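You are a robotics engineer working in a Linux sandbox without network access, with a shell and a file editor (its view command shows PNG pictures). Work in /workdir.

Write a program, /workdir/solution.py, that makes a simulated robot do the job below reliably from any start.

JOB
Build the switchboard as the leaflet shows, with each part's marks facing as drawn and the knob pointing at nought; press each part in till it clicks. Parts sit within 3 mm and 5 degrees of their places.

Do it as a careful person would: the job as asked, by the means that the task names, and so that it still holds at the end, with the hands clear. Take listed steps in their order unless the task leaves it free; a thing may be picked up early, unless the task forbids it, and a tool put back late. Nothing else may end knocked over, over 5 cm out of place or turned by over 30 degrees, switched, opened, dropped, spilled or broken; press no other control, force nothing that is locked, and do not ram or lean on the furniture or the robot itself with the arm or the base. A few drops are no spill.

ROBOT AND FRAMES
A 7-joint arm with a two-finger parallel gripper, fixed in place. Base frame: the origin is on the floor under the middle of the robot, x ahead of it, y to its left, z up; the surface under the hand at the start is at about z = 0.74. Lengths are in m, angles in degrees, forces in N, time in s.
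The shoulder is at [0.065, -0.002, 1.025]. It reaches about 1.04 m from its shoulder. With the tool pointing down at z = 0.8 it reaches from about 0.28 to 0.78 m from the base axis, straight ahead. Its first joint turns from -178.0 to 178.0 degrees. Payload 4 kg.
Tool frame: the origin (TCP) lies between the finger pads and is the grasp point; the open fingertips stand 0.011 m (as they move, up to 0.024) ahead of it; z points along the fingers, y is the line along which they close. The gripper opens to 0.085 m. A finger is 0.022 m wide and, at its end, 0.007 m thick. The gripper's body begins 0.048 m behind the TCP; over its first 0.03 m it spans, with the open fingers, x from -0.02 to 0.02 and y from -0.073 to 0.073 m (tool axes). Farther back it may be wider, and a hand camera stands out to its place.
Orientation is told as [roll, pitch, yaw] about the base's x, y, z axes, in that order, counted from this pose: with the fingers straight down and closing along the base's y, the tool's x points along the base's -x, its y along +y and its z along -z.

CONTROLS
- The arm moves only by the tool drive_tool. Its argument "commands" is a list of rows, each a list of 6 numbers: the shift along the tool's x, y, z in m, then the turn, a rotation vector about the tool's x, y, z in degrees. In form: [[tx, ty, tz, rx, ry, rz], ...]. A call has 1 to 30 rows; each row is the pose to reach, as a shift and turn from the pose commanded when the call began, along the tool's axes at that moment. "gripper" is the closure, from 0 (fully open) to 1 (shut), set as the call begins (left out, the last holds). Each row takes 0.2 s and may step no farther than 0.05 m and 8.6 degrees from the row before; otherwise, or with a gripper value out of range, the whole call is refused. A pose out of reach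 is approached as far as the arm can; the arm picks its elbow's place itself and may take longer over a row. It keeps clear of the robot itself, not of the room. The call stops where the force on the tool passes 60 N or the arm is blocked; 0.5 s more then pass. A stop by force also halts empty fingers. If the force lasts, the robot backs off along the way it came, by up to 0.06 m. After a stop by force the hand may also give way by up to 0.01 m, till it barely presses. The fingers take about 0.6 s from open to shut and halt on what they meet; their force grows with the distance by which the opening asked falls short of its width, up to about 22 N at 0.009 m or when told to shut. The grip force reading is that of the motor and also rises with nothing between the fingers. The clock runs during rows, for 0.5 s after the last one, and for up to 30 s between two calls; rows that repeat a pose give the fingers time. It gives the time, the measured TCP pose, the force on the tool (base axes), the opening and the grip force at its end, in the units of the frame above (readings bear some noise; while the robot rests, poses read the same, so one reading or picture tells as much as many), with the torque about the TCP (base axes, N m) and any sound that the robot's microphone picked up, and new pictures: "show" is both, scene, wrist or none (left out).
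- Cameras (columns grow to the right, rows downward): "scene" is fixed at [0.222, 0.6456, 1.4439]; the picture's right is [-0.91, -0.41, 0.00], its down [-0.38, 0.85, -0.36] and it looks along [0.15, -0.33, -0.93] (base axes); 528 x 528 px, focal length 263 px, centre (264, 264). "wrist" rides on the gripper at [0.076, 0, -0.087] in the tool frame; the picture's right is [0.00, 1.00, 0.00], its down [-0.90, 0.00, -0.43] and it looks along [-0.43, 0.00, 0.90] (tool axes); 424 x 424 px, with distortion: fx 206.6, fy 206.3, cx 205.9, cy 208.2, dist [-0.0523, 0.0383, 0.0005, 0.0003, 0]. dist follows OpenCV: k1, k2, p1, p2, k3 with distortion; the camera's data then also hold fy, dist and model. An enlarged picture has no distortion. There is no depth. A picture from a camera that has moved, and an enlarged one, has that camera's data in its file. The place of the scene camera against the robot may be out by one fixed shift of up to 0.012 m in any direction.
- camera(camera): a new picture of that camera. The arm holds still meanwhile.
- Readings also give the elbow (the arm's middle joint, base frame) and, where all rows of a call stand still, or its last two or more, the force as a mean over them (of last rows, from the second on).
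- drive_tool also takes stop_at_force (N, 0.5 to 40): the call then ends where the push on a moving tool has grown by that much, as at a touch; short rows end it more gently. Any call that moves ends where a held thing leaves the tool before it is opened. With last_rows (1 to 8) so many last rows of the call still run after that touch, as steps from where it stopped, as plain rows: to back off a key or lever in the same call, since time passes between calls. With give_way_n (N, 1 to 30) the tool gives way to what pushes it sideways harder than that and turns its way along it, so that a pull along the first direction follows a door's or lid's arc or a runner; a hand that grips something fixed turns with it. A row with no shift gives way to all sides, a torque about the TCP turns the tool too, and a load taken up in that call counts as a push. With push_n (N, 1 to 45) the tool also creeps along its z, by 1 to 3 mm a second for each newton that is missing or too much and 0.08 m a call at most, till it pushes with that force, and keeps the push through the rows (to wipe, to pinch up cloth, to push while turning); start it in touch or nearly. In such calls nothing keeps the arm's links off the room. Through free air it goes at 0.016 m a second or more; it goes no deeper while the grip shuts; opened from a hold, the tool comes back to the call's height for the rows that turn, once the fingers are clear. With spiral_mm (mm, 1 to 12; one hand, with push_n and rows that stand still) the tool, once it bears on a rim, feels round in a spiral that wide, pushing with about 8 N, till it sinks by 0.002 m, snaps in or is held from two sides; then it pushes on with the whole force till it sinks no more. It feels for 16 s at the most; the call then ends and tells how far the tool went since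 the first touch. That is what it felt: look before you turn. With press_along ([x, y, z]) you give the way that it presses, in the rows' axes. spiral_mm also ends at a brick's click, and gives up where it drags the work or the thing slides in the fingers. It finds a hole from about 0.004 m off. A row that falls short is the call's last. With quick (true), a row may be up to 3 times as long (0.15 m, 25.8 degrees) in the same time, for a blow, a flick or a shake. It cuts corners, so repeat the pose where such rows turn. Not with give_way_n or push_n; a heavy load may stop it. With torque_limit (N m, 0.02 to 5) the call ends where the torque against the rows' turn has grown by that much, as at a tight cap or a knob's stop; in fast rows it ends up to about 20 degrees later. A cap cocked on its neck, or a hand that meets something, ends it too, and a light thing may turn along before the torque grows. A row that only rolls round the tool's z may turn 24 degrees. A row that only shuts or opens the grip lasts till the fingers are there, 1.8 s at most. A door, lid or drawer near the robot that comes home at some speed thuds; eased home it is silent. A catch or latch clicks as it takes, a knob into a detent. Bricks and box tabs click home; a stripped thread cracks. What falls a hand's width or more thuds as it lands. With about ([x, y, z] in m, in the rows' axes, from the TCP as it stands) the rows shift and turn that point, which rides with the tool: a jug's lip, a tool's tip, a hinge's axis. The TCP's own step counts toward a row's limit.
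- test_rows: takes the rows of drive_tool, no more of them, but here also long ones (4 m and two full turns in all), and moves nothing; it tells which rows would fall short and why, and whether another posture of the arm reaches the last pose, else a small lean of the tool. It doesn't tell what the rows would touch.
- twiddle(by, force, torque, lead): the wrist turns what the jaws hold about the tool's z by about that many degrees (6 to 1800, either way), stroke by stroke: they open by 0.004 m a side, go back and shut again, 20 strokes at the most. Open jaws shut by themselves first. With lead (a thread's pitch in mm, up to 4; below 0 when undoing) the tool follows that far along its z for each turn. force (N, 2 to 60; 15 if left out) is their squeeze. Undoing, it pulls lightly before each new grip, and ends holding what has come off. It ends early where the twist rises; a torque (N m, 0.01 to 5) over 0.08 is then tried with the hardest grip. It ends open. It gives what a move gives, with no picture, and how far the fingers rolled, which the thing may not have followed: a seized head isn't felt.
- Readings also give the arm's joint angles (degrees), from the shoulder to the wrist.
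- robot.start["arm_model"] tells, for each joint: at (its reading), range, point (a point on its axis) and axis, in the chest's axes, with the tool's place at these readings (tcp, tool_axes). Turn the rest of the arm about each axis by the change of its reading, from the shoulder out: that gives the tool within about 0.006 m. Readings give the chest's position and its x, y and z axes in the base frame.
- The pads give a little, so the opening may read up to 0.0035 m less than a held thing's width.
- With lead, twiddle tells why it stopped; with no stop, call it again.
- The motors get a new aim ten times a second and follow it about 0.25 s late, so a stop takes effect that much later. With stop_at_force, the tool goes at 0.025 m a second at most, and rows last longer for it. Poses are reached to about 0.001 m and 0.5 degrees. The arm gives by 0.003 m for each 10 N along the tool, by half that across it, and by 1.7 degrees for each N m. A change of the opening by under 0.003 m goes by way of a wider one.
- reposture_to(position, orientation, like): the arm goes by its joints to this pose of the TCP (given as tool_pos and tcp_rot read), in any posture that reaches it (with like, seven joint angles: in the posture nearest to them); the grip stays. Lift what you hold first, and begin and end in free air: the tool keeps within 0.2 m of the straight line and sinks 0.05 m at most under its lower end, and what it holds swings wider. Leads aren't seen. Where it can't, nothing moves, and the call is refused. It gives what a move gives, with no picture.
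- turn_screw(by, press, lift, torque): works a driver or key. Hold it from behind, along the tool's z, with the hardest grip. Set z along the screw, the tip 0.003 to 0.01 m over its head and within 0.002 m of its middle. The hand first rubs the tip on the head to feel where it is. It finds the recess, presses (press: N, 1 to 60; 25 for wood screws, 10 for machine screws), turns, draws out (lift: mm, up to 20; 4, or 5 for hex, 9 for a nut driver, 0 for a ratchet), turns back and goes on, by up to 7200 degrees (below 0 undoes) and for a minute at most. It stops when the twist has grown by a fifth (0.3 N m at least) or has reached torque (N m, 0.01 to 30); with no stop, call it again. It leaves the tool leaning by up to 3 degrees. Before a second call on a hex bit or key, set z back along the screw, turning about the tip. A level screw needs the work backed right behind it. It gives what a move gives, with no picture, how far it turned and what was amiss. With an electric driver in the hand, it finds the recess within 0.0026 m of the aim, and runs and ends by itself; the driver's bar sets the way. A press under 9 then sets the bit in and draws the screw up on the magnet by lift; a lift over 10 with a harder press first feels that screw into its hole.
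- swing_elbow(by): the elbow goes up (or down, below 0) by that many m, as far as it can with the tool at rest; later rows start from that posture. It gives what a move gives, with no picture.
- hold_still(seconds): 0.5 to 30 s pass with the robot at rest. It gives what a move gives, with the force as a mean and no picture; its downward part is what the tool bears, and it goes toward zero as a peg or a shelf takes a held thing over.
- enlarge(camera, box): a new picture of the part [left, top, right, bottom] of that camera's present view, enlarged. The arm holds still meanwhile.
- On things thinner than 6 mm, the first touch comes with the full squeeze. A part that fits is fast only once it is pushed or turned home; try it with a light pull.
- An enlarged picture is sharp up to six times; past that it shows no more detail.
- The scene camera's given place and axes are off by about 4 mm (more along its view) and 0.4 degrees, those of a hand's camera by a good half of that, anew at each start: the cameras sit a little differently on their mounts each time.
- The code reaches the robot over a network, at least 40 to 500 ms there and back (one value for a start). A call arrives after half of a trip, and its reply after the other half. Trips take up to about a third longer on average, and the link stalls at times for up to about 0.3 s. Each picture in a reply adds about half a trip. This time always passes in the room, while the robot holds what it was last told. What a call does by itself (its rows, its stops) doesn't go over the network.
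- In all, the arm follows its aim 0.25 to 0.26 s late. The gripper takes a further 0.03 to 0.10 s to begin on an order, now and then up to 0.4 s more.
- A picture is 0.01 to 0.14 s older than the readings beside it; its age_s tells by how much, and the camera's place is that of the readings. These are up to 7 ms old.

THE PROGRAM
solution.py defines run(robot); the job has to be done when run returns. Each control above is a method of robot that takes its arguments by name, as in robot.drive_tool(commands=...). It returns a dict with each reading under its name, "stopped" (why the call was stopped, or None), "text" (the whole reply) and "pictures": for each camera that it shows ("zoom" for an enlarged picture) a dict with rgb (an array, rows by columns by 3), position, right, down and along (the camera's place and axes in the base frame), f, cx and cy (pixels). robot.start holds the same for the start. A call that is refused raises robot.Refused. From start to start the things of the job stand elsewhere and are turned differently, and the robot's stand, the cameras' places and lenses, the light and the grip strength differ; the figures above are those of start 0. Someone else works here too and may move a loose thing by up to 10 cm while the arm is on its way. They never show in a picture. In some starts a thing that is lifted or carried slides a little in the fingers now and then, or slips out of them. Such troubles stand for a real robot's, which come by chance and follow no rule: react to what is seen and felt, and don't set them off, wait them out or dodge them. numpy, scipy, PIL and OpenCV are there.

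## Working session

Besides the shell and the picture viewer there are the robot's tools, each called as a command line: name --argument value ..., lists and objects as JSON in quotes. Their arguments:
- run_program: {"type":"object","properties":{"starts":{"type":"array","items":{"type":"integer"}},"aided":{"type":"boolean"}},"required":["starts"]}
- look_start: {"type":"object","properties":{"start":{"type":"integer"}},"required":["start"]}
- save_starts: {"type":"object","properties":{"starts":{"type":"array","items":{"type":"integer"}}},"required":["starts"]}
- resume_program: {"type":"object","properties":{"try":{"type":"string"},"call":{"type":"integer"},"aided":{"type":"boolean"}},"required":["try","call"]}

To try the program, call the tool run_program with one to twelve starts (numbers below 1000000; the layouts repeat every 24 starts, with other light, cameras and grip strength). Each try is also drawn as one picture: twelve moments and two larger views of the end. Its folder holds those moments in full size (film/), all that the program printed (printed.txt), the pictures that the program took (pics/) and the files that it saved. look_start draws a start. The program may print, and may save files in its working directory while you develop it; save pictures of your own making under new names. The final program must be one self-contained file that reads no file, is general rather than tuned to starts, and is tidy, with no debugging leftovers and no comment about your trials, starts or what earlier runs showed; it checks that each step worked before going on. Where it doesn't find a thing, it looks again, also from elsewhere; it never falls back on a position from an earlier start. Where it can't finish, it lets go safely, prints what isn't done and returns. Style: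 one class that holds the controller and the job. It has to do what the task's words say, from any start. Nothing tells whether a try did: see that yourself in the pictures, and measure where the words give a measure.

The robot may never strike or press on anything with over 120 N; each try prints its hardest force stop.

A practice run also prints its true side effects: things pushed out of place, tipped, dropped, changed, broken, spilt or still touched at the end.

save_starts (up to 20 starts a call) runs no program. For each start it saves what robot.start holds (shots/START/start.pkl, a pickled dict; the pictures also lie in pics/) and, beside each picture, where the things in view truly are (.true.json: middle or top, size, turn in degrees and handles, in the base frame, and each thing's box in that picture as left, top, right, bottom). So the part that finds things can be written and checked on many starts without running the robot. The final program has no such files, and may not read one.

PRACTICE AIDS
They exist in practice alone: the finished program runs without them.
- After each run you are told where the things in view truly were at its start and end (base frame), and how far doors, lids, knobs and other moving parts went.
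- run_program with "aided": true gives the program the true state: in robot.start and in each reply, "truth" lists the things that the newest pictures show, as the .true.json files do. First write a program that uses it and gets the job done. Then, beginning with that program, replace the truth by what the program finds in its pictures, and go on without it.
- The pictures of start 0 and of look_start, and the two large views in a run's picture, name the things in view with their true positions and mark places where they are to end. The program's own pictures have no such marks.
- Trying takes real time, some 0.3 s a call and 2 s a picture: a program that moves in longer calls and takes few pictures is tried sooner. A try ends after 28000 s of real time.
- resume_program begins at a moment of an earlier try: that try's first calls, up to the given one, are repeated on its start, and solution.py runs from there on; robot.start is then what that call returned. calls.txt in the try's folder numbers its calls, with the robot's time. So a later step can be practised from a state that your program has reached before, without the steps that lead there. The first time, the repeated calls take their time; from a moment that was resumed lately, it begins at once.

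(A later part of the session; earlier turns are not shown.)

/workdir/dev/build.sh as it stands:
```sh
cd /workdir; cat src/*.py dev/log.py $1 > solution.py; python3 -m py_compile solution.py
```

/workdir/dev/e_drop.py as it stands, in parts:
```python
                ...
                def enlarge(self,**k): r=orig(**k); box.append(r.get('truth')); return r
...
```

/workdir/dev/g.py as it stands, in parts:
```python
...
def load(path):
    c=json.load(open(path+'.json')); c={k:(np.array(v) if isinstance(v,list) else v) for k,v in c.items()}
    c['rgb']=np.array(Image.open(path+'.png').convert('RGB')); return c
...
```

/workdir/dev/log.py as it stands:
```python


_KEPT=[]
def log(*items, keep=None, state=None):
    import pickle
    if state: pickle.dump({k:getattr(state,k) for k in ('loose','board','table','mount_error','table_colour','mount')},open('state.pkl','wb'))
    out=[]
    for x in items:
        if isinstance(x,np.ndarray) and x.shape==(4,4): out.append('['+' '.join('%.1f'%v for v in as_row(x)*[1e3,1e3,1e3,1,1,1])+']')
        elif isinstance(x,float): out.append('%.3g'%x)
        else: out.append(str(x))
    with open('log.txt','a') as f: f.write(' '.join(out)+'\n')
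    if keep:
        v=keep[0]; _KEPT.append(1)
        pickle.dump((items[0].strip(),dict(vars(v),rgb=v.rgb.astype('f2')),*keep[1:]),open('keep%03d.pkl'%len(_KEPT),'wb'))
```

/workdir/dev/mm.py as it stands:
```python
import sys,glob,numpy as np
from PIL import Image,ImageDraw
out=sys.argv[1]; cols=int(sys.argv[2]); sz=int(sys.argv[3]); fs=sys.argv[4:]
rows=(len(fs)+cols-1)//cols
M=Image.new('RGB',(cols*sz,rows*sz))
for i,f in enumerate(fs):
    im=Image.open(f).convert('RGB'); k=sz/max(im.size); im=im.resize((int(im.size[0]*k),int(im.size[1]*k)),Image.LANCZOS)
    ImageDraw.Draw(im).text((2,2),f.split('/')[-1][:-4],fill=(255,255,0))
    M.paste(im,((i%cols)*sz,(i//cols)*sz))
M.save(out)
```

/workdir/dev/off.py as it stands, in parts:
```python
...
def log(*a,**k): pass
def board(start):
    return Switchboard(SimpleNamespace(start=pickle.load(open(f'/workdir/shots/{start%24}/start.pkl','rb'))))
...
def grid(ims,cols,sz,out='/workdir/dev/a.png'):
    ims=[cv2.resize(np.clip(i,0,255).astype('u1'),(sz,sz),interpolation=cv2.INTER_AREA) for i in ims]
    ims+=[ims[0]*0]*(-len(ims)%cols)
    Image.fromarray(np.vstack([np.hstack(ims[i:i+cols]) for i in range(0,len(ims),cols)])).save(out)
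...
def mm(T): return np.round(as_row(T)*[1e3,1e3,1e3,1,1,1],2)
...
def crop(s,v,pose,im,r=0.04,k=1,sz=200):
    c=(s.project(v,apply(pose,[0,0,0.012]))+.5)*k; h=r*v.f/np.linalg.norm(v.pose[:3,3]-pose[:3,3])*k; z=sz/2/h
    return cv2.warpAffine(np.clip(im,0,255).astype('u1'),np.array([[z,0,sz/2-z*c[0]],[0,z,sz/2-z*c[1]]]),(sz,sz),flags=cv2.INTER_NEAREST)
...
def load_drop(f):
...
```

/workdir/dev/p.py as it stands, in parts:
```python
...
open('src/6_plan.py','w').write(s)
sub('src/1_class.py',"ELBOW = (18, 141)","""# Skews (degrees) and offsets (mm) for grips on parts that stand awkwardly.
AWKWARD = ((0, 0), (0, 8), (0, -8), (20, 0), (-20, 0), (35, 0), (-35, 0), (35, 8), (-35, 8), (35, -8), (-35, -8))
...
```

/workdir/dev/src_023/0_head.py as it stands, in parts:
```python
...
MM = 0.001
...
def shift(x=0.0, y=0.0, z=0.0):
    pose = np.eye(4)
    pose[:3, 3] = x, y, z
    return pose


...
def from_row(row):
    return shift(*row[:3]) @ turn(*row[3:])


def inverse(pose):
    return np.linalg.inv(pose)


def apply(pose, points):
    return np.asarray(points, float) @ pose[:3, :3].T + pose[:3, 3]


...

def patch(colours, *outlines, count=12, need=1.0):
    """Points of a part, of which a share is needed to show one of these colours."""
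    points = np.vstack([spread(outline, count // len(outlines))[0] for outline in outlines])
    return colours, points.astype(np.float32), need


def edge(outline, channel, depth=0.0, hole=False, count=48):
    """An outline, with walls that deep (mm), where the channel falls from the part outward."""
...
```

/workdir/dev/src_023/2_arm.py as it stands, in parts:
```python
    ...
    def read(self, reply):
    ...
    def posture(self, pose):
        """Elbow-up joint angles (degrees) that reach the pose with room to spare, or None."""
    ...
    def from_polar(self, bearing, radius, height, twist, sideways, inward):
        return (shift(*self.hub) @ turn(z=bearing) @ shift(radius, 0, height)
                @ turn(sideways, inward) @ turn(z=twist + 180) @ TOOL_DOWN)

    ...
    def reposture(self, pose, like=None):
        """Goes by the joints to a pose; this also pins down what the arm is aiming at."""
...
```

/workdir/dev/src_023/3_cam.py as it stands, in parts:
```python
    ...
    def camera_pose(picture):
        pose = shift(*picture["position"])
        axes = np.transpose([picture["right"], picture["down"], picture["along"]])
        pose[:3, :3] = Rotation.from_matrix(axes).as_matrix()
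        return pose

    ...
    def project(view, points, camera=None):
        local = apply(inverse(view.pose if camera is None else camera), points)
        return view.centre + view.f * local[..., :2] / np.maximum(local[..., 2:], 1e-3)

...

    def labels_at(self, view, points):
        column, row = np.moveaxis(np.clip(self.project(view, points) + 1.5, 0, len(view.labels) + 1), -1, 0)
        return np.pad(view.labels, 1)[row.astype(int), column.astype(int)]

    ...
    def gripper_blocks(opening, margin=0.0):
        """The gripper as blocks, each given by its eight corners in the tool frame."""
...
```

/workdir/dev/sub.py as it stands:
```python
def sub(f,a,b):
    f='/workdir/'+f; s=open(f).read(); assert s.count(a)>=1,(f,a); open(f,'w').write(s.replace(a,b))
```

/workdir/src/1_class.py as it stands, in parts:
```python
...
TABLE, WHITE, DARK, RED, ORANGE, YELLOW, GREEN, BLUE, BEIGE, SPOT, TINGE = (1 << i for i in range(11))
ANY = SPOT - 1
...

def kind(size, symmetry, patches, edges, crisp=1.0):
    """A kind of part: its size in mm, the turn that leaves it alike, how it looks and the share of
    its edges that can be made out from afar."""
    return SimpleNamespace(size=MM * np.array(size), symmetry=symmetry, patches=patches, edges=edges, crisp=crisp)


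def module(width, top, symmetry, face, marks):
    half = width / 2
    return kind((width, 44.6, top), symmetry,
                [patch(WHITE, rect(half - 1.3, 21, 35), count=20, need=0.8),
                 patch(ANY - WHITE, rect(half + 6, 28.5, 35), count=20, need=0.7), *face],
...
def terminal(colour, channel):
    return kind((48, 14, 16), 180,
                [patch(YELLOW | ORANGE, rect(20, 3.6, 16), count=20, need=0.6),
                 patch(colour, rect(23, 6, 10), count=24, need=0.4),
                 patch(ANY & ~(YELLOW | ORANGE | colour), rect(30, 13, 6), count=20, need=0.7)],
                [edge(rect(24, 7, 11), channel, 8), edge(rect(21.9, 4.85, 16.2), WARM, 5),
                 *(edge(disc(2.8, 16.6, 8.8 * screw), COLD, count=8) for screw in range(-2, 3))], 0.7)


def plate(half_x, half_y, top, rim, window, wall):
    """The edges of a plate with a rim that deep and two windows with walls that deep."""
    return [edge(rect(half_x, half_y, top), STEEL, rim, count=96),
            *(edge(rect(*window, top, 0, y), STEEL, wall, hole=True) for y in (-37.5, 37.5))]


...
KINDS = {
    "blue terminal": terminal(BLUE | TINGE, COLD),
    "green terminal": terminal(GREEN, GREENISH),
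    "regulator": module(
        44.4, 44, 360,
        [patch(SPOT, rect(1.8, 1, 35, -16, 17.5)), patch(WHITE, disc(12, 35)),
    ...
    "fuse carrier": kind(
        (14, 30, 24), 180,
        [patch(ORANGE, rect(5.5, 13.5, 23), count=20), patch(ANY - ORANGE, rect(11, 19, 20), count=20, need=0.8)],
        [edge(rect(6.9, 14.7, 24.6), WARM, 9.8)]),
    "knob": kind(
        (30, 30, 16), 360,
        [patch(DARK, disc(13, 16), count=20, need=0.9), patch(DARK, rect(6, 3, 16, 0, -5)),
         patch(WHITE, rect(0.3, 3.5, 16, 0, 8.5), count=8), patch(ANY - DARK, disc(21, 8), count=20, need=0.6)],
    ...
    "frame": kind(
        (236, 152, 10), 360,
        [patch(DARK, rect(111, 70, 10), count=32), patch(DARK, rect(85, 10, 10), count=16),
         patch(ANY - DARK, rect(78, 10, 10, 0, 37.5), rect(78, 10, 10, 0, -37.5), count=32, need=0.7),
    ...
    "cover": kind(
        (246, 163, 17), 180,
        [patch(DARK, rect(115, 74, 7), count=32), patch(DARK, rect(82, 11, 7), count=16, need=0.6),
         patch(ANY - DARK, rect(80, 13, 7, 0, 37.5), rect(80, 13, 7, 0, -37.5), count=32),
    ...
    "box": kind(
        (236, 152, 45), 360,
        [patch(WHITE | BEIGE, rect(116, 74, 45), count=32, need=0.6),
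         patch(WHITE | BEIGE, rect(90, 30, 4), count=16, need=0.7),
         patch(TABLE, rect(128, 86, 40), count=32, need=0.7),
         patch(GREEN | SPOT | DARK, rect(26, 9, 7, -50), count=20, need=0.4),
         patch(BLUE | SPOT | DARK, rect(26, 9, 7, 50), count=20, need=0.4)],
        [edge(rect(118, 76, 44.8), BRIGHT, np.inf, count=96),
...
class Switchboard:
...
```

View /workdir/dev/a.png

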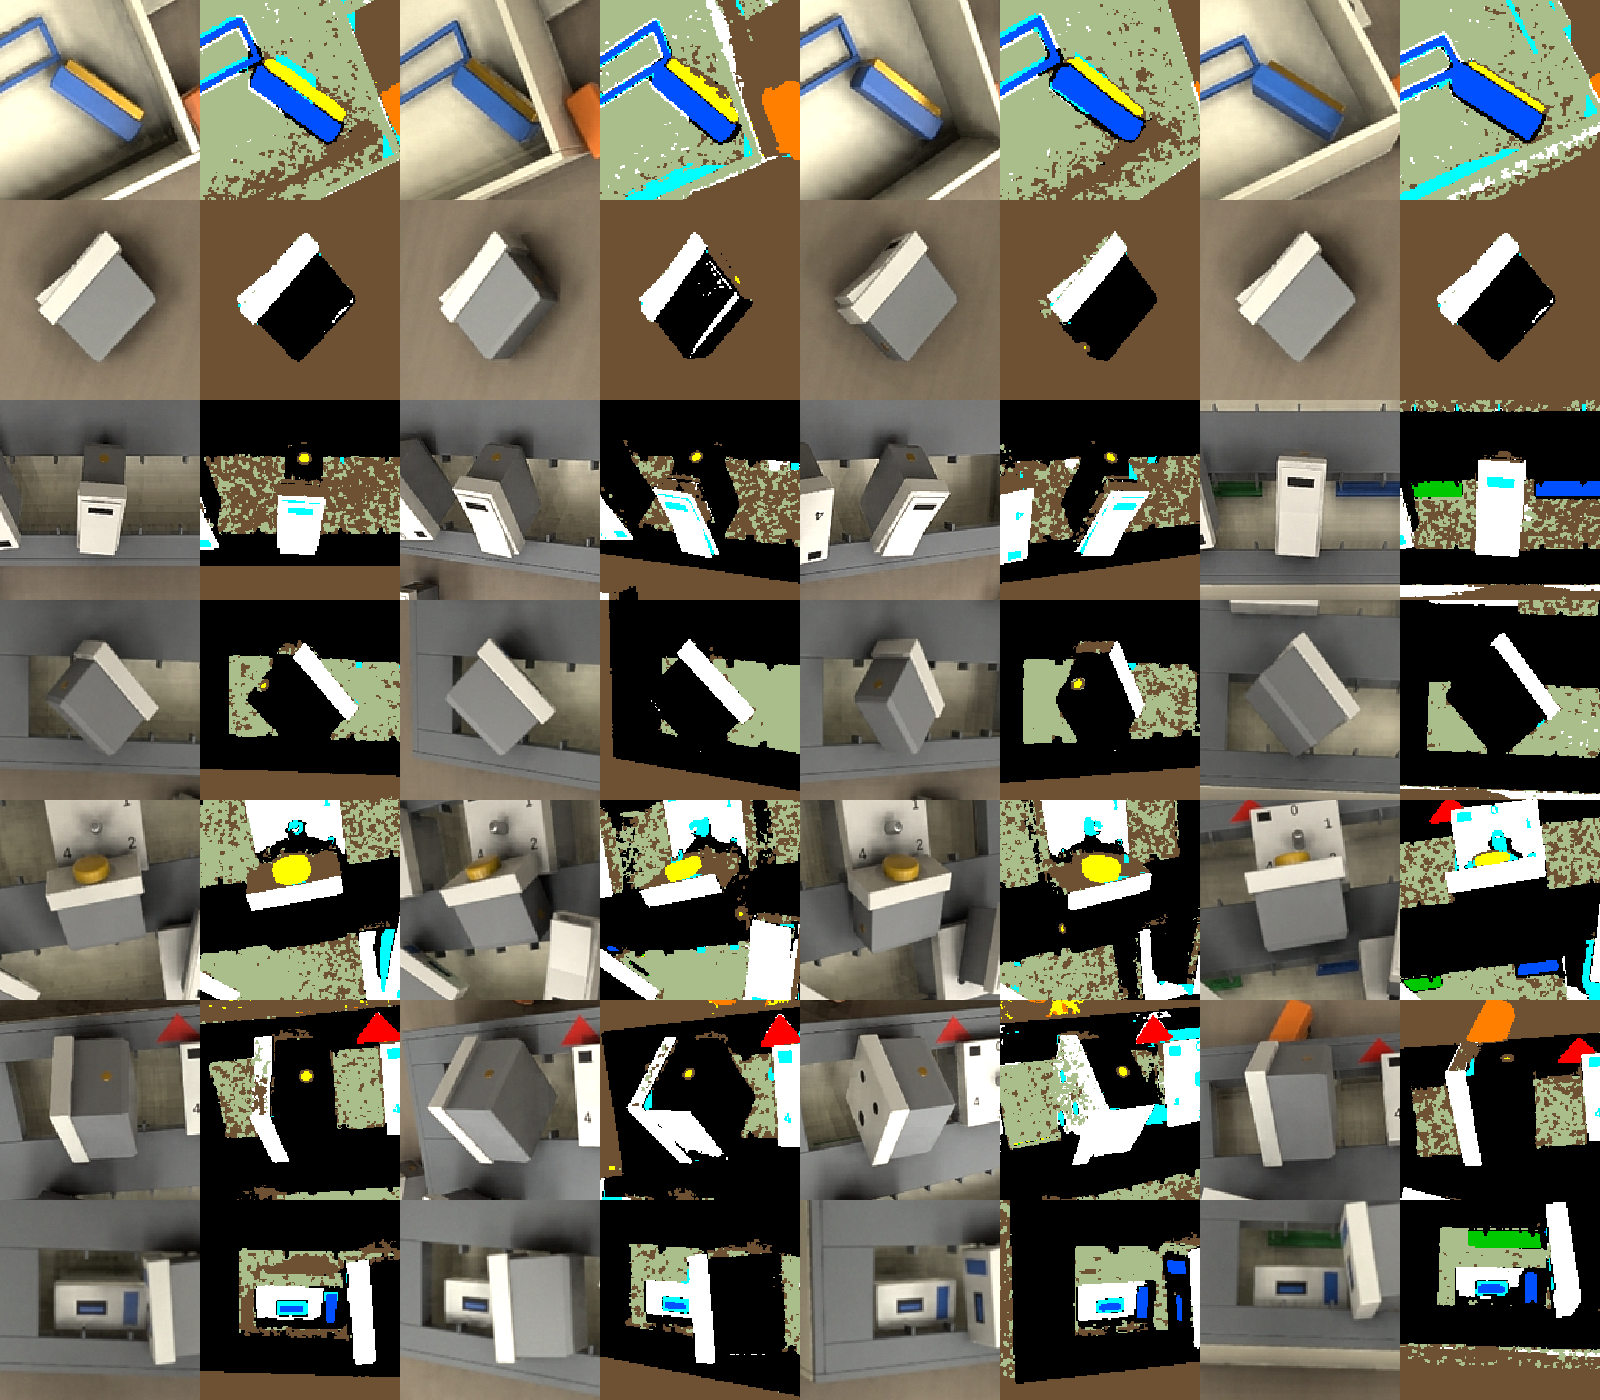

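```bash
cd /workdir && python3 - <<'E'
import sys; sys.path.insert(0,'dev')
from sub import sub
sub('src/0_head.py','''def patch(colours,''','''def block(colours, half_x, half_y, low, top, x=0.0, y=0.0, rounded=False):
    """A solid piece of a part, as a box or an upright cylinder; sizes are given in mm."""
    return SimpleNamespace(colours=colours, middle=MM * np.array([x, y, (low + top) / 2]),
                           half=MM * np.array([half_x, half_y, (top - low) / 2]), rounded=rounded)


def gap_to_blocks(blocks, points):
    """How far points lie outside of all these blocks; below 0 within one."""
    beyond = np.array([abs(points - piece.middle) - piece.half for piece in blocks])
    return (np.linalg.norm(beyond.clip(0), axis=-1) + beyond.max(axis=-1).clip(None, 0)).min(axis=0)


def skin(blocks, pitch):
    """Points on the faces and edges of a body, with their normals, colours and shares of it.

    An edge point has the normals of both its faces and the way along the edge.
    """
    found = []
    for piece in blocks:
        counts = np.ceil(2 * piece.half / pitch)
        unit = np.array(np.meshgrid(*(np.r_[-1, (2 * np.arange(count) + 1) / count - 1, 1] for count in counts)))
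        unit = unit.reshape(3, -1).T
        unit = unit[np.isin(np.count_nonzero(np.trunc(unit), axis=1), (1, 2))]
        normals = np.trunc(unit)
        along = (normals == 0) * (np.count_nonzero(normals, axis=1) == 2)[:, None]
        places = np.array([unit, unit + 0.01 * along])
        if piece.rounded:
            places[..., :2] *= np.sqrt(1 - places[..., 1::-1] ** 2 / 2)
        points, ahead = piece.middle + places * piece.half
        bare = np.all([gap_to_blocks(blocks, points + MM * normals * axis - 0.1 * MM * normals) > 0
                       for axis in np.eye(3)] | (normals.T == 0), axis=0)
        extent = np.where(normals, 1, 2 * piece.half / counts).prod(axis=1)
        found.append([item[bare] for item in (points, normals, ahead - points, extent, np.full(len(unit), piece.colours))])
    points, normals, along, extent, colours = (np.concatenate(item) for item in zip(*found))
    return SimpleNamespace(points=points, normals=normals, along=along, extent=extent, colours=colours,
                           on_edge=along.any(axis=1))


def patch(colours,''')
sub('src/1_class.py','''def kind(size, symmetry, patches, edges, crisp=1.0):
    """A kind of part: its size in mm, the turn that leaves it alike, how it looks and the share of
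    its edges that can be made out from afar."""
    return SimpleNamespace(size=MM * np.array(size), symmetry=symmetry, patches=patches, edges=edges, crisp=crisp)


def module(width, top, symmetry, face, marks):
    half = width / 2
    return kind((width, 44.6, top), symmetry,
''','''def kind(size, symmetry, blocks, patches, edges, crisp=1.0):
    """A kind of part: its size in mm, the turn that leaves it alike, its body, how it looks from
    above and the share of its edges that can be made out from afar."""
    return SimpleNamespace(size=MM * np.array(size), symmetry=symmetry, blocks=blocks, patches=patches,
                           edges=edges, crisp=crisp)


def module(width, top, symmetry, face, marks):
    half = width / 2
    return kind((width, 44.6, top), symmetry,
                [block(WHITE | SPOT | RED | YELLOW | BLUE, half, 22.3, 25, 35), block(DARK, half - 1.5, 20, 0, 25)],
''')
sub('src/1_class.py','''    return kind((48, 14, 16), 180,
''','''    return kind((48, 14, 16), 180, [block(colour, 24, 7, 0, 10), block(YELLOW | ORANGE, 21.7, 4.8, 10, 16)],
''')
sub('src/1_class.py','''def plate(half_x''','''def bars(colours, half_x, half_y, low, top, window_x, window_y):
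    """The blocks of a plate with two windows."""
    outer, end = 37.5 + window_y, (half_x - window_x) / 2
    return [block(colours, window_x, 37.5 - window_y, low, top),
            *(block(colours, end, half_y, low, top, side * (half_x - end)) for side in (-1, 1)),
            *(block(colours, window_x, (half_y - outer) / 2, low, top, 0, side * (half_y + outer) / 2) for side in (-1, 1))]


def plate(half_x''')
sub('src/1_class.py','''        (14, 30, 24), 180,
''','''        (14, 30, 24), 180, [block(ORANGE, 7, 15, 14, 24), block(DARK | YELLOW, 4, 12.5, 0, 14)],
''')
sub('src/1_class.py','''        (30, 30, 16), 360,
''','''        (30, 30, 16), 360, [block(DARK, 15, 15, 0, 16, rounded=True)],
''')
sub('src/1_class.py','''        (236, 152, 10), 360,
''','''        (236, 152, 10), 360, bars(DARK, 118, 76, 0, 10, 89.5, 20.5),
''')
sub('src/1_class.py','''        (246, 163, 17), 180,
''','''        (246, 163, 17), 180, [*bars(DARK, 123, 81.5, 0, 7, 91, 23.2), block(DARK | WHITE, 60, 6, 7, 17)],
''')
sub('src/1_class.py','''        (236, 152, 45), 360,
''','''        (236, 152, 45), 360,
        [block(BEIGE | TABLE | SPOT, 118, 76, 0, 4), block(ANY, 27.4, 10.4, 4, 7.7, -50), block(ANY, 27.4, 10.4, 4, 7.7, 50),
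         *(piece for side in (-1, 1) for piece in (
             block(ANY, 118, 1.8, 0, 45, 0, side * 74.2), block(ANY, 1.8, 76, 0, 45, side * 116.2),
             block(ANY, 10, 12, 0, 8, side * 127)))],
''')
E
cat > src/5b_fallen.py <<'E'

    # ------------------------------------------------------------------ finding fallen parts

    def known_things(self):
        return [SimpleNamespace(name="box", pose=self.board), *self.fitted, *self.loose]

    def compare(self, view):
        """Sets a picture against the known things.

        Gives for each pixel their depth, its label, whether they leave that unexplained, and the
        direction (doubled, as a complex number) of an edge that is none of theirs.
        """
        row, column = np.indices(view.labels.shape)
        rays = np.dstack([(column - view.centre[0]) / view.f, (row - view.centre[1]) / view.f, np.ones(row.shape)])
        rays = rays @ view.pose[:3, :3].T
        depth = (self.table - view.pose[2, 3]) / rays[..., 2].clip(None, -0.01)
        expected, owner = np.full(row.shape, TABLE), np.zeros(row.shape, np.uint8)
        for number, thing in enumerate(self.known_things()):
            eye, ways = apply(inverse(thing.pose), view.pose[:3, 3]), rays @ thing.pose[:3, :3] + 1e-9
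            for piece in KINDS[thing.name].blocks:
                cuts = [(piece.middle + side * piece.half - eye) / ways for side in (-1, 1)]
                entry = np.minimum(*cuts)
                near = entry.max(axis=2)
                hit = (near < np.maximum(*cuts).min(axis=2)) & (near < depth)
                on_top = entry[hit, 2] == near[hit]
                depth[hit], owner[hit] = near[hit], 2 * number + 1 + on_top
                expected[hit] = np.where(on_top, piece.colours, ANY)
        stray = cv2.morphologyEx(((view.labels & expected == 0) & (view.labels > 0)).astype(np.uint8),
                                 cv2.MORPH_OPEN, np.ones((4, 4), np.uint8))
        image = cv2.GaussianBlur(np.log(view.rgb + 15), (0, 0), 1.0)
        slope = ((np.gradient(image, axis=1) + 1j * np.gradient(image, axis=0)) ** 2).mean(axis=2)
        slope *= (cv2.morphologyEx(owner, cv2.MORPH_GRADIENT, np.ones((5, 5), np.uint8)) == 0) / (abs(slope) + 0.025 ** 2)
        return [np.pad(layer, 1) for layer in (depth * (view.labels > 0), view.labels, stray, slope)]

    def evidence(self, views, layers, body, turns, places):
        """How much of what is unexplained a body accounts for at each of these poses, 0 to about 1."""
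        total = np.zeros(len(places))
        face, rim = ~body.on_edge, body.on_edge
        upward = (turns[:, 2] @ body.normals[face].T) > 0.5
        shaded = DARK | np.where(body.colours[face] & WHITE, TABLE | BEIGE, 0)
        for view, (depth, labels, stray, slope) in zip(views, layers):
            camera = inverse(view.pose)
            axes, origins = camera[:3, :3] @ turns, apply(camera, places)
            x, y, z = np.moveaxis(axes @ body.points.T + origins[..., None], 1, 0)
            column, row = (np.clip(offset / z * view.f + centre + 1.5, 0, len(labels) - 1).astype(int)
                           for offset, centre in ((x, view.centre[0]), (y, view.centre[1])))
            sight = -np.einsum("nij,ni->nj", axes, origins / np.linalg.norm(origins, axis=1, keepdims=True))
            facing = (sight[:, None] * body.normals).max(axis=2)
            weight = body.extent * (z < depth[row, column] + 2 * MM)
            at = row[:, face], column[:, face]
            own = (labels[at] & body.colours[face]) > 0
            likely = own | (~upward & (labels[at] & shaded > 0))
            value = np.where(likely, stray[at] * (0.5 + 0.5 * own) + 0.1 * own, np.where(labels[at] & WHITE, -0.4, -1.0))
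            total += np.sum(value * (weight * facing)[:, face], axis=1)
            dx, dy, dz = np.moveaxis(axes @ body.along[rim].T, 1, 0)
            way = dx - dz * x[:, rim] / z[:, rim] + 1j * (dy - dz * y[:, rim] / z[:, rim])
            agreement = -np.real(slope[row[:, rim], column[:, rim]] * np.conj(way) ** 2) / np.sum(body.along[rim] ** 2, axis=1)
            total += EDGE_WIDTH * np.sum(agreement * (weight * (facing > 0.05))[:, rim], axis=1)
        return total / (len(views) * body.extent[face].sum() / 4)

    def locate(self, name, views, point, radius):
        """The likeliest pose, however it lies, of a part that is not among the known things, and its score."""
        random = np.random.default_rng(0)
        size, blocks = KINDS[name].size, KINDS[name].blocks
        layers = [self.compare(view) for view in views]
        cloud = np.r_[point[:2], self.table] + random.uniform([-radius, -radius, 0], [radius, radius, 0.11], (300000, 3))
        colours = np.bitwise_or.reduce([piece.colours for piece in blocks])
        votes = np.sum([self.labels_at(view, cloud, labels * stray) & colours > 0
                        for view, (_, labels, stray, _) in zip(views, layers)], axis=0)
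        seeds = cloud[votes >= max(len(views) - 1, 2)]
        if len(seeds) == 0:
            return None, 0.0
        span = np.linalg.norm(size)
        body, count = skin(blocks, span / 9), 8000
        rests = Rotation.create_group("O") if span < 0.1 else Rotation.from_matrix([np.eye(3)])
        turns = (Rotation.from_rotvec(random.normal(0, 0.3, (count, 3)) * random.random((count, 1)) * (1 + (span < 0.1)))
                 * Rotation.from_rotvec(np.outer(random.uniform(0, 7, count), [0, 0, 1]))
                 * rests[random.integers(len(rests), size=count)])
        middle = np.array([0, 0, size[2] / 2])
        places = random.choice(seeds, count) - turns.apply(random.choice(body.points, count) - middle)
        scores = self.evidence(views, layers, body, turns.as_matrix(), places - turns.apply(middle))
        for keep, stride, pitch in ((200, 0.1, 9), (80, 0.06, 9), (30, 0.035, 14), (8, 0.018, 18), (3, 0.008, 22)):
            best, body = np.argsort(-scores)[:keep], skin(blocks, span / pitch)
            turns, places = turns[best], places[best]
            for _ in range(8):
                steps = random.normal(0, stride, (2, keep, 10, 3)) * random.random((keep, 10, 1)) * (np.arange(10) > 0)[:, None]
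                turns = Rotation.from_rotvec(2.5 * steps[0].reshape(-1, 3)) * turns[np.arange(10 * keep) // 10]
                places = (places[:, None] + span * steps[1]).reshape(-1, 3)
                scores = self.evidence(views, layers, body, turns.as_matrix(), places - turns.apply(middle))
                best = scores.reshape(keep, 10).argmax(axis=1) + 10 * np.arange(keep)
                turns, places, scores = turns[best], places[best], scores[best]
        best = scores.argmax()
        return from_row(np.r_[places[best], turns[best].as_rotvec(degrees=True)]) @ shift(*-middle), scores[best]
E
python3 - <<'E'
import sys; sys.path.insert(0,'/workdir/dev')
from sub import sub
sub('src/3_cam.py','''    def labels_at(self, view, points):
        column, row = np.moveaxis(np.clip(self.project(view, points) + 1.5, 0, len(view.labels) + 1), -1, 0)
        return np.pad(view.labels, 1)[row.astype(int), column.astype(int)]''','''    def labels_at(self, view, points, padded=None):
        column, row = np.moveaxis(np.clip(self.project(view, points) + 1.5, 0, len(view.labels) + 1), -1, 0)
        return (np.pad(view.labels, 1) if padded is None else padded)[row.astype(int), column.astype(int)]''')
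sub('src/1_class.py','SIGHT = ','EDGE_WIDTH = 2.5 * MM\nSIGHT = ')
E
cat >> dev/off.py <<'E'
def wire(s,v,name,pose,k=2,gain=1.3,im=None):
    if im is None: im=cv2.resize(np.clip(v.rgb*gain,0,255).astype('u1'),None,fx=k,fy=k,interpolation=cv2.INTER_CUBIC)
    for i,b in enumerate(KINDS[name].blocks):
        B=skin([b],np.linalg.norm(KINDS[name].size)/50); eye=apply(inverse(pose),v.pose[:3,3])
        m=B.on_edge&(((eye-B.points)*B.normals).max(1)>0)
        for p in s.project(v,apply(pose,B.points[m])): cv2.circle(im,tuple(((p+.5)*k-.5).round().astype(int)),1,(255,0,0) if i==0 else (0,255,0),-1)
    return im
E
cat > dev/t15.py <<'E'
exec(open('dev/off.py').read())
import time
from multiprocessing import Pool
F=sorted(glob.glob('runs/025_*/drop*.pkl'))
def job(i):
    s,d,V,t=load_drop(F[i]); n=d['name']; t0=time.time(); big=KINDS[n].size[0]>.1
    # earlier drops of this run count as known things where they were located
    pose,sc=s.locate(n,V,d['point'],0.25 if big else 0.16)
    if pose is None: return '%d %s none'%(i,n),[V[0].rgb*0]*2
    c=apply(pose,[0,0,KINDS[n].size[2]/2]); r=0.2 if big else 0.05
    msg='%d %s %.2f up %s err %s %.0fs'%(i,n,sc,pose[2,:3].round(2),t and ((c-t['centre'])*1e3).round(),time.time()-t0)
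    return msg,[crop(s,v,shift(*c-[0,0,.012]),wire(s,v,n,pose),r,2) for v in V[:2]]
if __name__=='__main__':
    R=Pool(2).map(job,[int(a) for a in sys.argv[1:]] or range(len(F)),1)
    print('\n'.join(r[0] for r in R)); grid([x for r in R for x in r[1]],8,200)
E
nproc; python3 dev/t15.py 0 1 3 4 5 6 7 9 12 13 15 16 17 22 23 24 26 27 31 32 35 37 40 41
```

```text
2
0 blue terminal 1.53 up [-0.02 -0.99 -0.17] err [-0.  0.  1.] 7s
1 green terminal 1.75 up [ 0.02  1.   -0.05] err [-1.  0.  0.] 5s
3 rocker 1.30 up [-1.   -0.01  0.08] err [ 0.  2. -0.] 5s
4 socket 0.61 up [0.99 0.03 0.12] err [-0. -0.  0.] 5s
5 usb 0.77 up [-0.99  0.06  0.11] err [-1.  1.  1.] 7s
6 frame 1.57 up [-0.4   0.    0.92] err [ 1. -0.  1.] 6s
7 cover 1.61 up [-0.01 -0.09  1.  ] err None 5s
9 blue terminal 1.65 up [ 0.02 -0.13 -0.99] err [ 0.  1. -1.] 6s
12 bell push 1.09 up [-1.   -0.07  0.01] err [-1. -0. -0.] 5s
13 regulator 0.68 up [1.   0.04 0.08] err [ -18. -156.  -22.] 7s
15 frame 1.46 up [-0.03  0.1   0.99] err [-1.  1.  1.] 6s
16 regulator 0.83 up [-0.59  0.15  0.8 ] err [-1. -0. -1.] 7s
17 rocker 0.74 up [-0.03 -0.64  0.76] err [-2. -0.  1.] 7s
22 knob 1.14 up [-0.01 -0.01  1.  ] err None 4s
23 fuse carrier 1.11 up [0.99 0.03 0.14] err None 5s
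24 rocker 0.67 up [-0.05  0.04  1.  ] err [-0.  1.  0.] 6s
26 usb 1.13 up [-0.92  0.25 -0.29] err [-1. -1. -0.] 7s
27 bell push 1.11 up [ 1.   -0.03 -0.  ] err [-130.   -5.  -55.] 7s
31 socket 1.07 up [ 0.03 -0.01  1.  ] err [-1.  0. -1.] 7s
32 socket 0.95 up [0.07 0.01 1.  ] err [-76.  27.   5.] 7s
35 rocker 0.61 up [-0.06  0.45  0.89] err [ 1. -0.  1.] 7s
37 usb 1.15 up [ 1.   -0.02 -0.01] err [  7. -38.  39.] 6s
40 knob 1.31 up [-0.27  0.22  0.94] err None 5s
41 cover 1.26 up [0.08 0.46 0.89] err None 6s
```

View /workdir/dev/a.png

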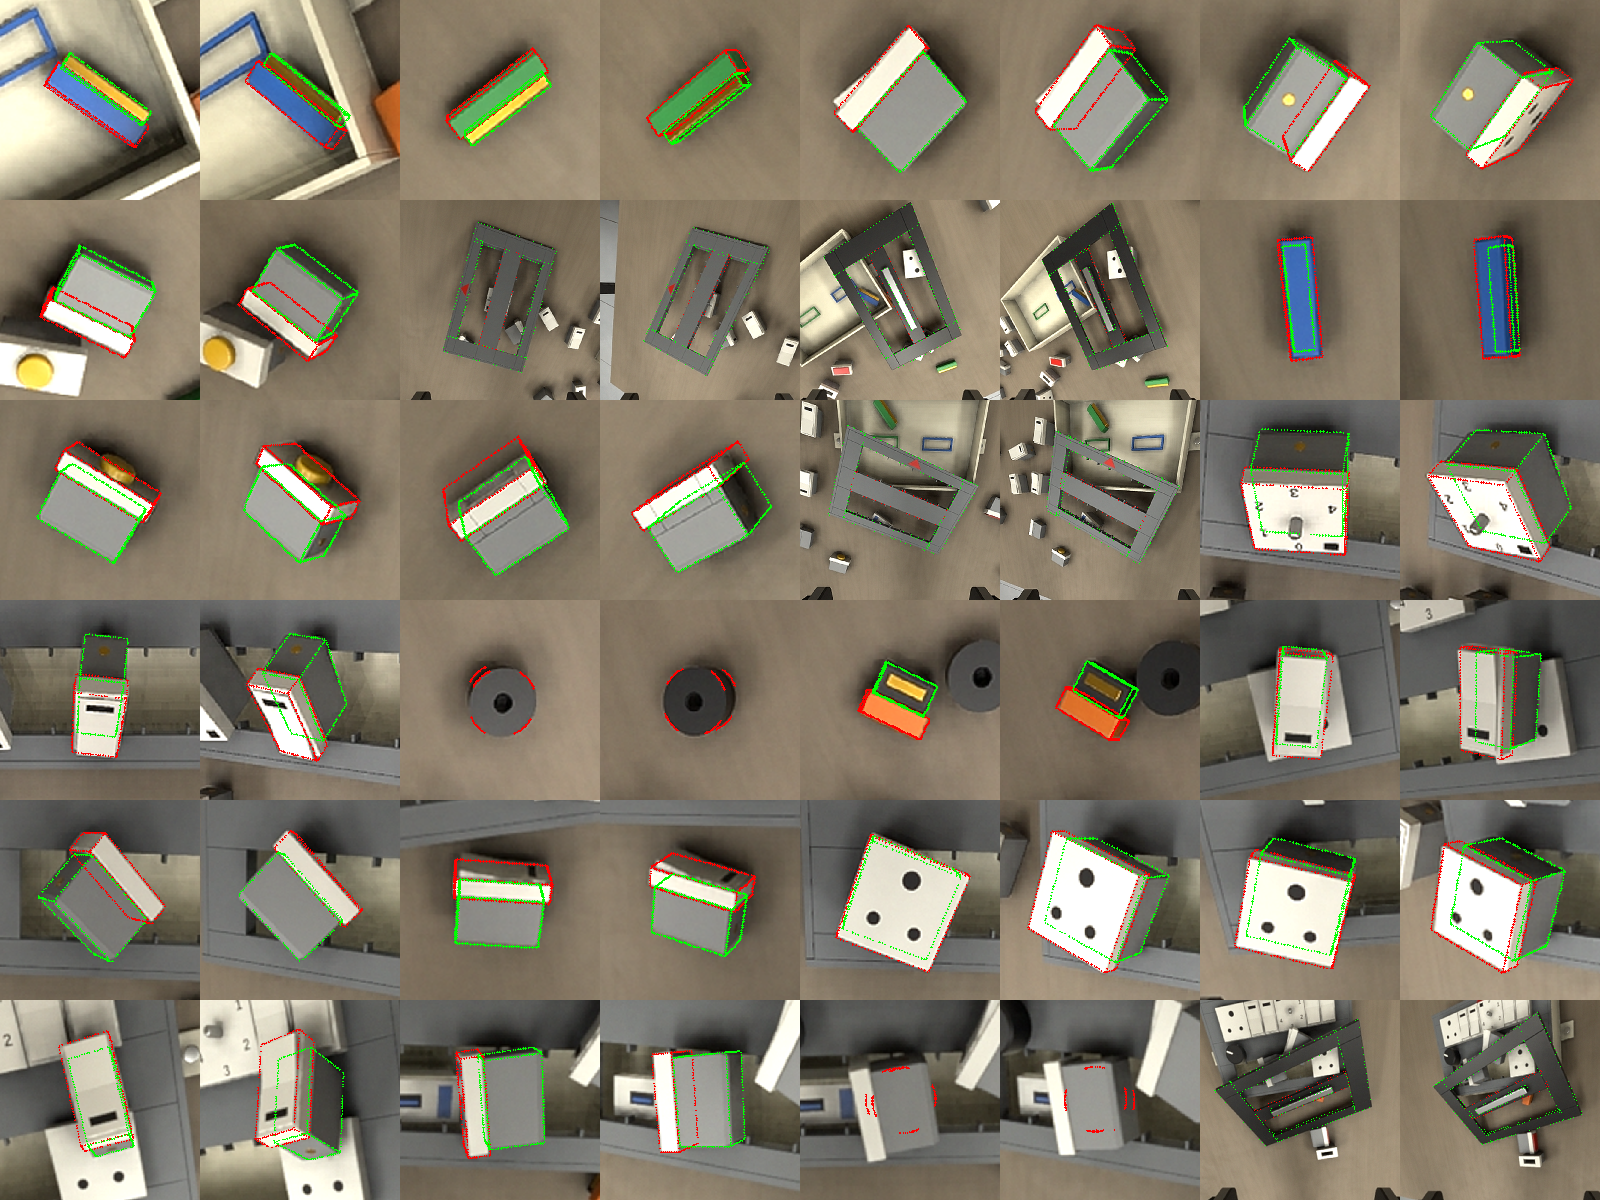

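```bash
cd /workdir
python3 - <<'E'
from PIL import Image
import glob
fs=sorted(glob.glob('/workdir/runs/025_start6[01]/film/*.png'))
print(Image.open(fs[0]).size,len(fs))
E
python3 dev/mm.py dev/a.png 4 400 $(ls runs/025_start61/film/*.png | sed -n '3,10p')
```

```text
(640, 400) 24
```

View /workdir/dev/a.png

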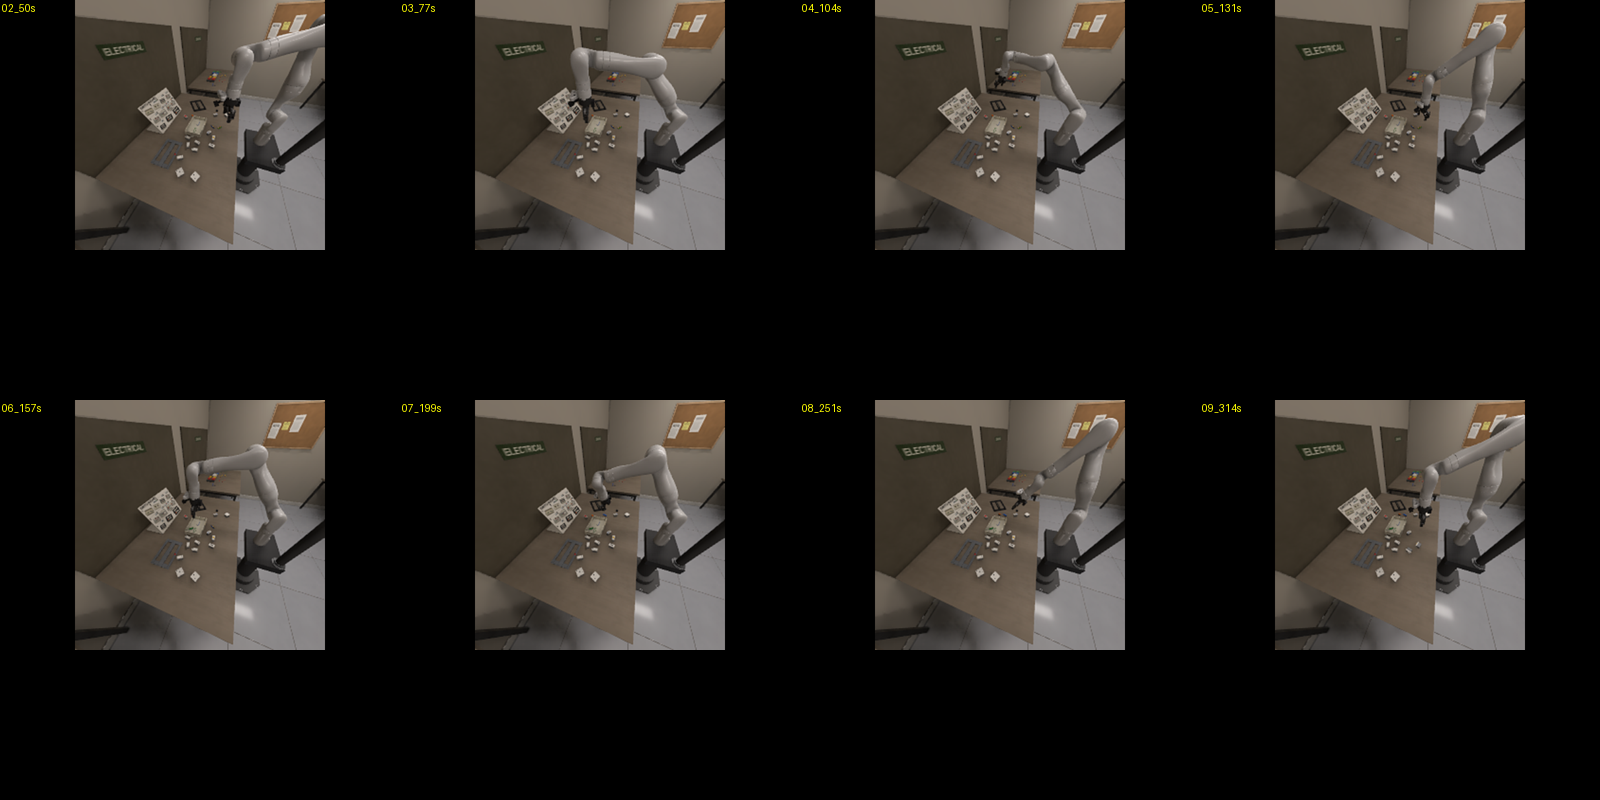

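```bash
cd /workdir && cat > dev/e_hand.py <<'E'

def run(robot):
    import pickle
    s=Switchboard(robot); out=[]
    print(apply(inverse(s.arm.tool),s.arm.points).round(3).tolist(), (s.arm.axes@s.arm.tool[:3,:3]).round(2).tolist())
    sc=robot.start['pictures']['scene']; C=s.camera_pose(sc)
    for tw,side,inw in ((0,0,-60),(90,0,-60),(0,-55,0),(90,-55,0)):
        T=s.from_polar(45,0.55,0.95,tw,side,inw)
        if s.posture(T) is None: print('no',tw,side,inw); continue
        s.reposture(T)
        x,y,z=apply(inverse(C)@s.tool,[0.0,0,-0.12]); u,v=int(264+sc['f']*x/z),int(264+sc['f']*y/z); h=int(0.2*sc['f']/z)
        p=robot.enlarge(camera='scene',box=[u-h,v-h,u+h,v+h])['pictures']['zoom']
        out.append((p,s.tool))
    pickle.dump(out,open('hand.pkl','wb'))
E
sh dev/build.sh dev/e_hand.py
```

```text
(no output)
```

run_program --starts '[0]'

```text
start 0: the program ran to its end; ended at 25 s after 8 calls; force stops 0; side effects: none; picture: runs/026_start0/film.png
truly, at the start (base frame, m): green earth terminal middle [0.252, 0.391, 0.748], turned 124.0 degrees; blue neutral terminal middle [0.428, 0.273, 0.748], turned 122.0 degrees; grid frame middle [0.439, 0.744, 0.745], turned -47.0 degrees; socket module middle [0.197, 0.538, 0.757], turned -169.0 degrees; rocker switch middle [0.342, 0.659, 0.759], turned -26.0 degrees; rocker switch middle [0.327, 0.544, 0.759], turned -78.0 degrees; fan regulator middle [0.391, 0.395, 0.762], turned -156.0 degrees; rocker switch middle [0.373, 0.497, 0.759], turned 103.0 degrees; rocker switch middle [0.244, 0.606, 0.759], turned 77.0 degrees; fuse module middle [0.509, 0.266, 0.757], turned 25.0 degrees; red indicator middle [0.59, 0.204, 0.759], turned 175.0 degrees; bell push middle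 [0.685, 0.487, 0.76], turned -49.0 degrees; usb module middle [0.655, 0.057, 0.757], turned 144.0 degrees; usb module middle [0.742, 0.472, 0.757], turned -13.0 degrees; rocker switch middle [0.265, 0.474, 0.759], turned 102.0 degrees; socket module middle [0.792, 0.135, 0.757], turned -103.0 degrees
truly, at the end (base frame, m): green earth terminal middle [0.252, 0.391, 0.748], turned 124.0 degrees; blue neutral terminal middle [0.428, 0.273, 0.748], turned 122.0 degrees; grid frame middle [0.439, 0.744, 0.745], turned -47.0 degrees; socket module middle [0.197, 0.538, 0.757], turned -169.0 degrees; rocker switch middle [0.342, 0.659, 0.759], turned -26.0 degrees; rocker switch middle [0.327, 0.544, 0.759], turned -78.0 degrees; rocker switch middle [0.244, 0.606, 0.759], turned 77.0 degrees; fuse module middle [0.509, 0.266, 0.757], turned 25.0 degrees; red indicator middle [0.59, 0.204, 0.759], turned 175.0 degrees; bell push middle [0.685, 0.487, 0.76], turned -49.0 degrees; usb module middle [0.655, 0.057, 0.757], turned 144.0 degrees; usb module middle [0.742, 0.472, 0.757], turned -13.0 degrees; socket module middle [0.792, 0.135, 0.757], turned -103.0 degrees; regulator knob middle [0.618, 0.106, 0.748], turned 136.0 degrees; fuse carrier middle [0.52, 0.118, 0.752], turned 82.0 degrees; cover plate middle [0.85, 0.314, 0.749], turned -54.0 degrees
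[[0.103, -0.43, 0.141], [0.098, -0.432, 0.013], [0.071, -0.367, -0.186], [0.056, -0.3, -0.385], [0.021, -0.101, -0.335], [-0.0, 0.0, -0.31], [0.0, 0.0, -0.142]] [[0.0, 0.0, -1.0], [0.95, 0.3, 0.0], [0.1, -0.31, 0.94], [0.98, 0.21, -0.03], [0.2, -0.95, -0.24], [0.98, 0.21, 0.0], [0.0, -0.0, -1.0]]
```

```bash
cd /workdir && cat > dev/t16.py <<'E'
exec(open('dev/off.py').read())
s=board(0); ims=[]
for p,T in pickle.load(open('runs/026_start0/hand.pkl','rb')):
    v=SimpleNamespace(pose=s.camera_pose(p),f=p['f'],centre=np.array([p['cx'],p['cy']])-.5)
    im=np.clip(255*(np.array(p['rgb'])/255.)**.6,0,255).astype('u1'); k=800/len(im); im=cv2.resize(im,(800,800),interpolation=cv2.INTER_CUBIC)
    B=s.gripper_blocks(0.085)+[np.array(np.meshgrid(*b)).reshape(3,-1).T for b in (((-.04,.04),(-.04,.04),(-.15,-.078)),((.04,.105),(-.025,.025),(-.125,-.075)),((-.05,.05),(-.05,.05),(-.31,-.15)))]
    for b in B:
        c=s.project(v,apply(T,b))*k
        for i in range(8):
            for j in range(i):
                if (b[i]!=b[j]).sum()==1: cv2.line(im,tuple(c[i].astype(int)),tuple(c[j].astype(int)),(0,255,0),1)
    ims.append(im)
grid(ims,2,700)
E
python3 dev/t16.py
```

```text
(no output)
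```

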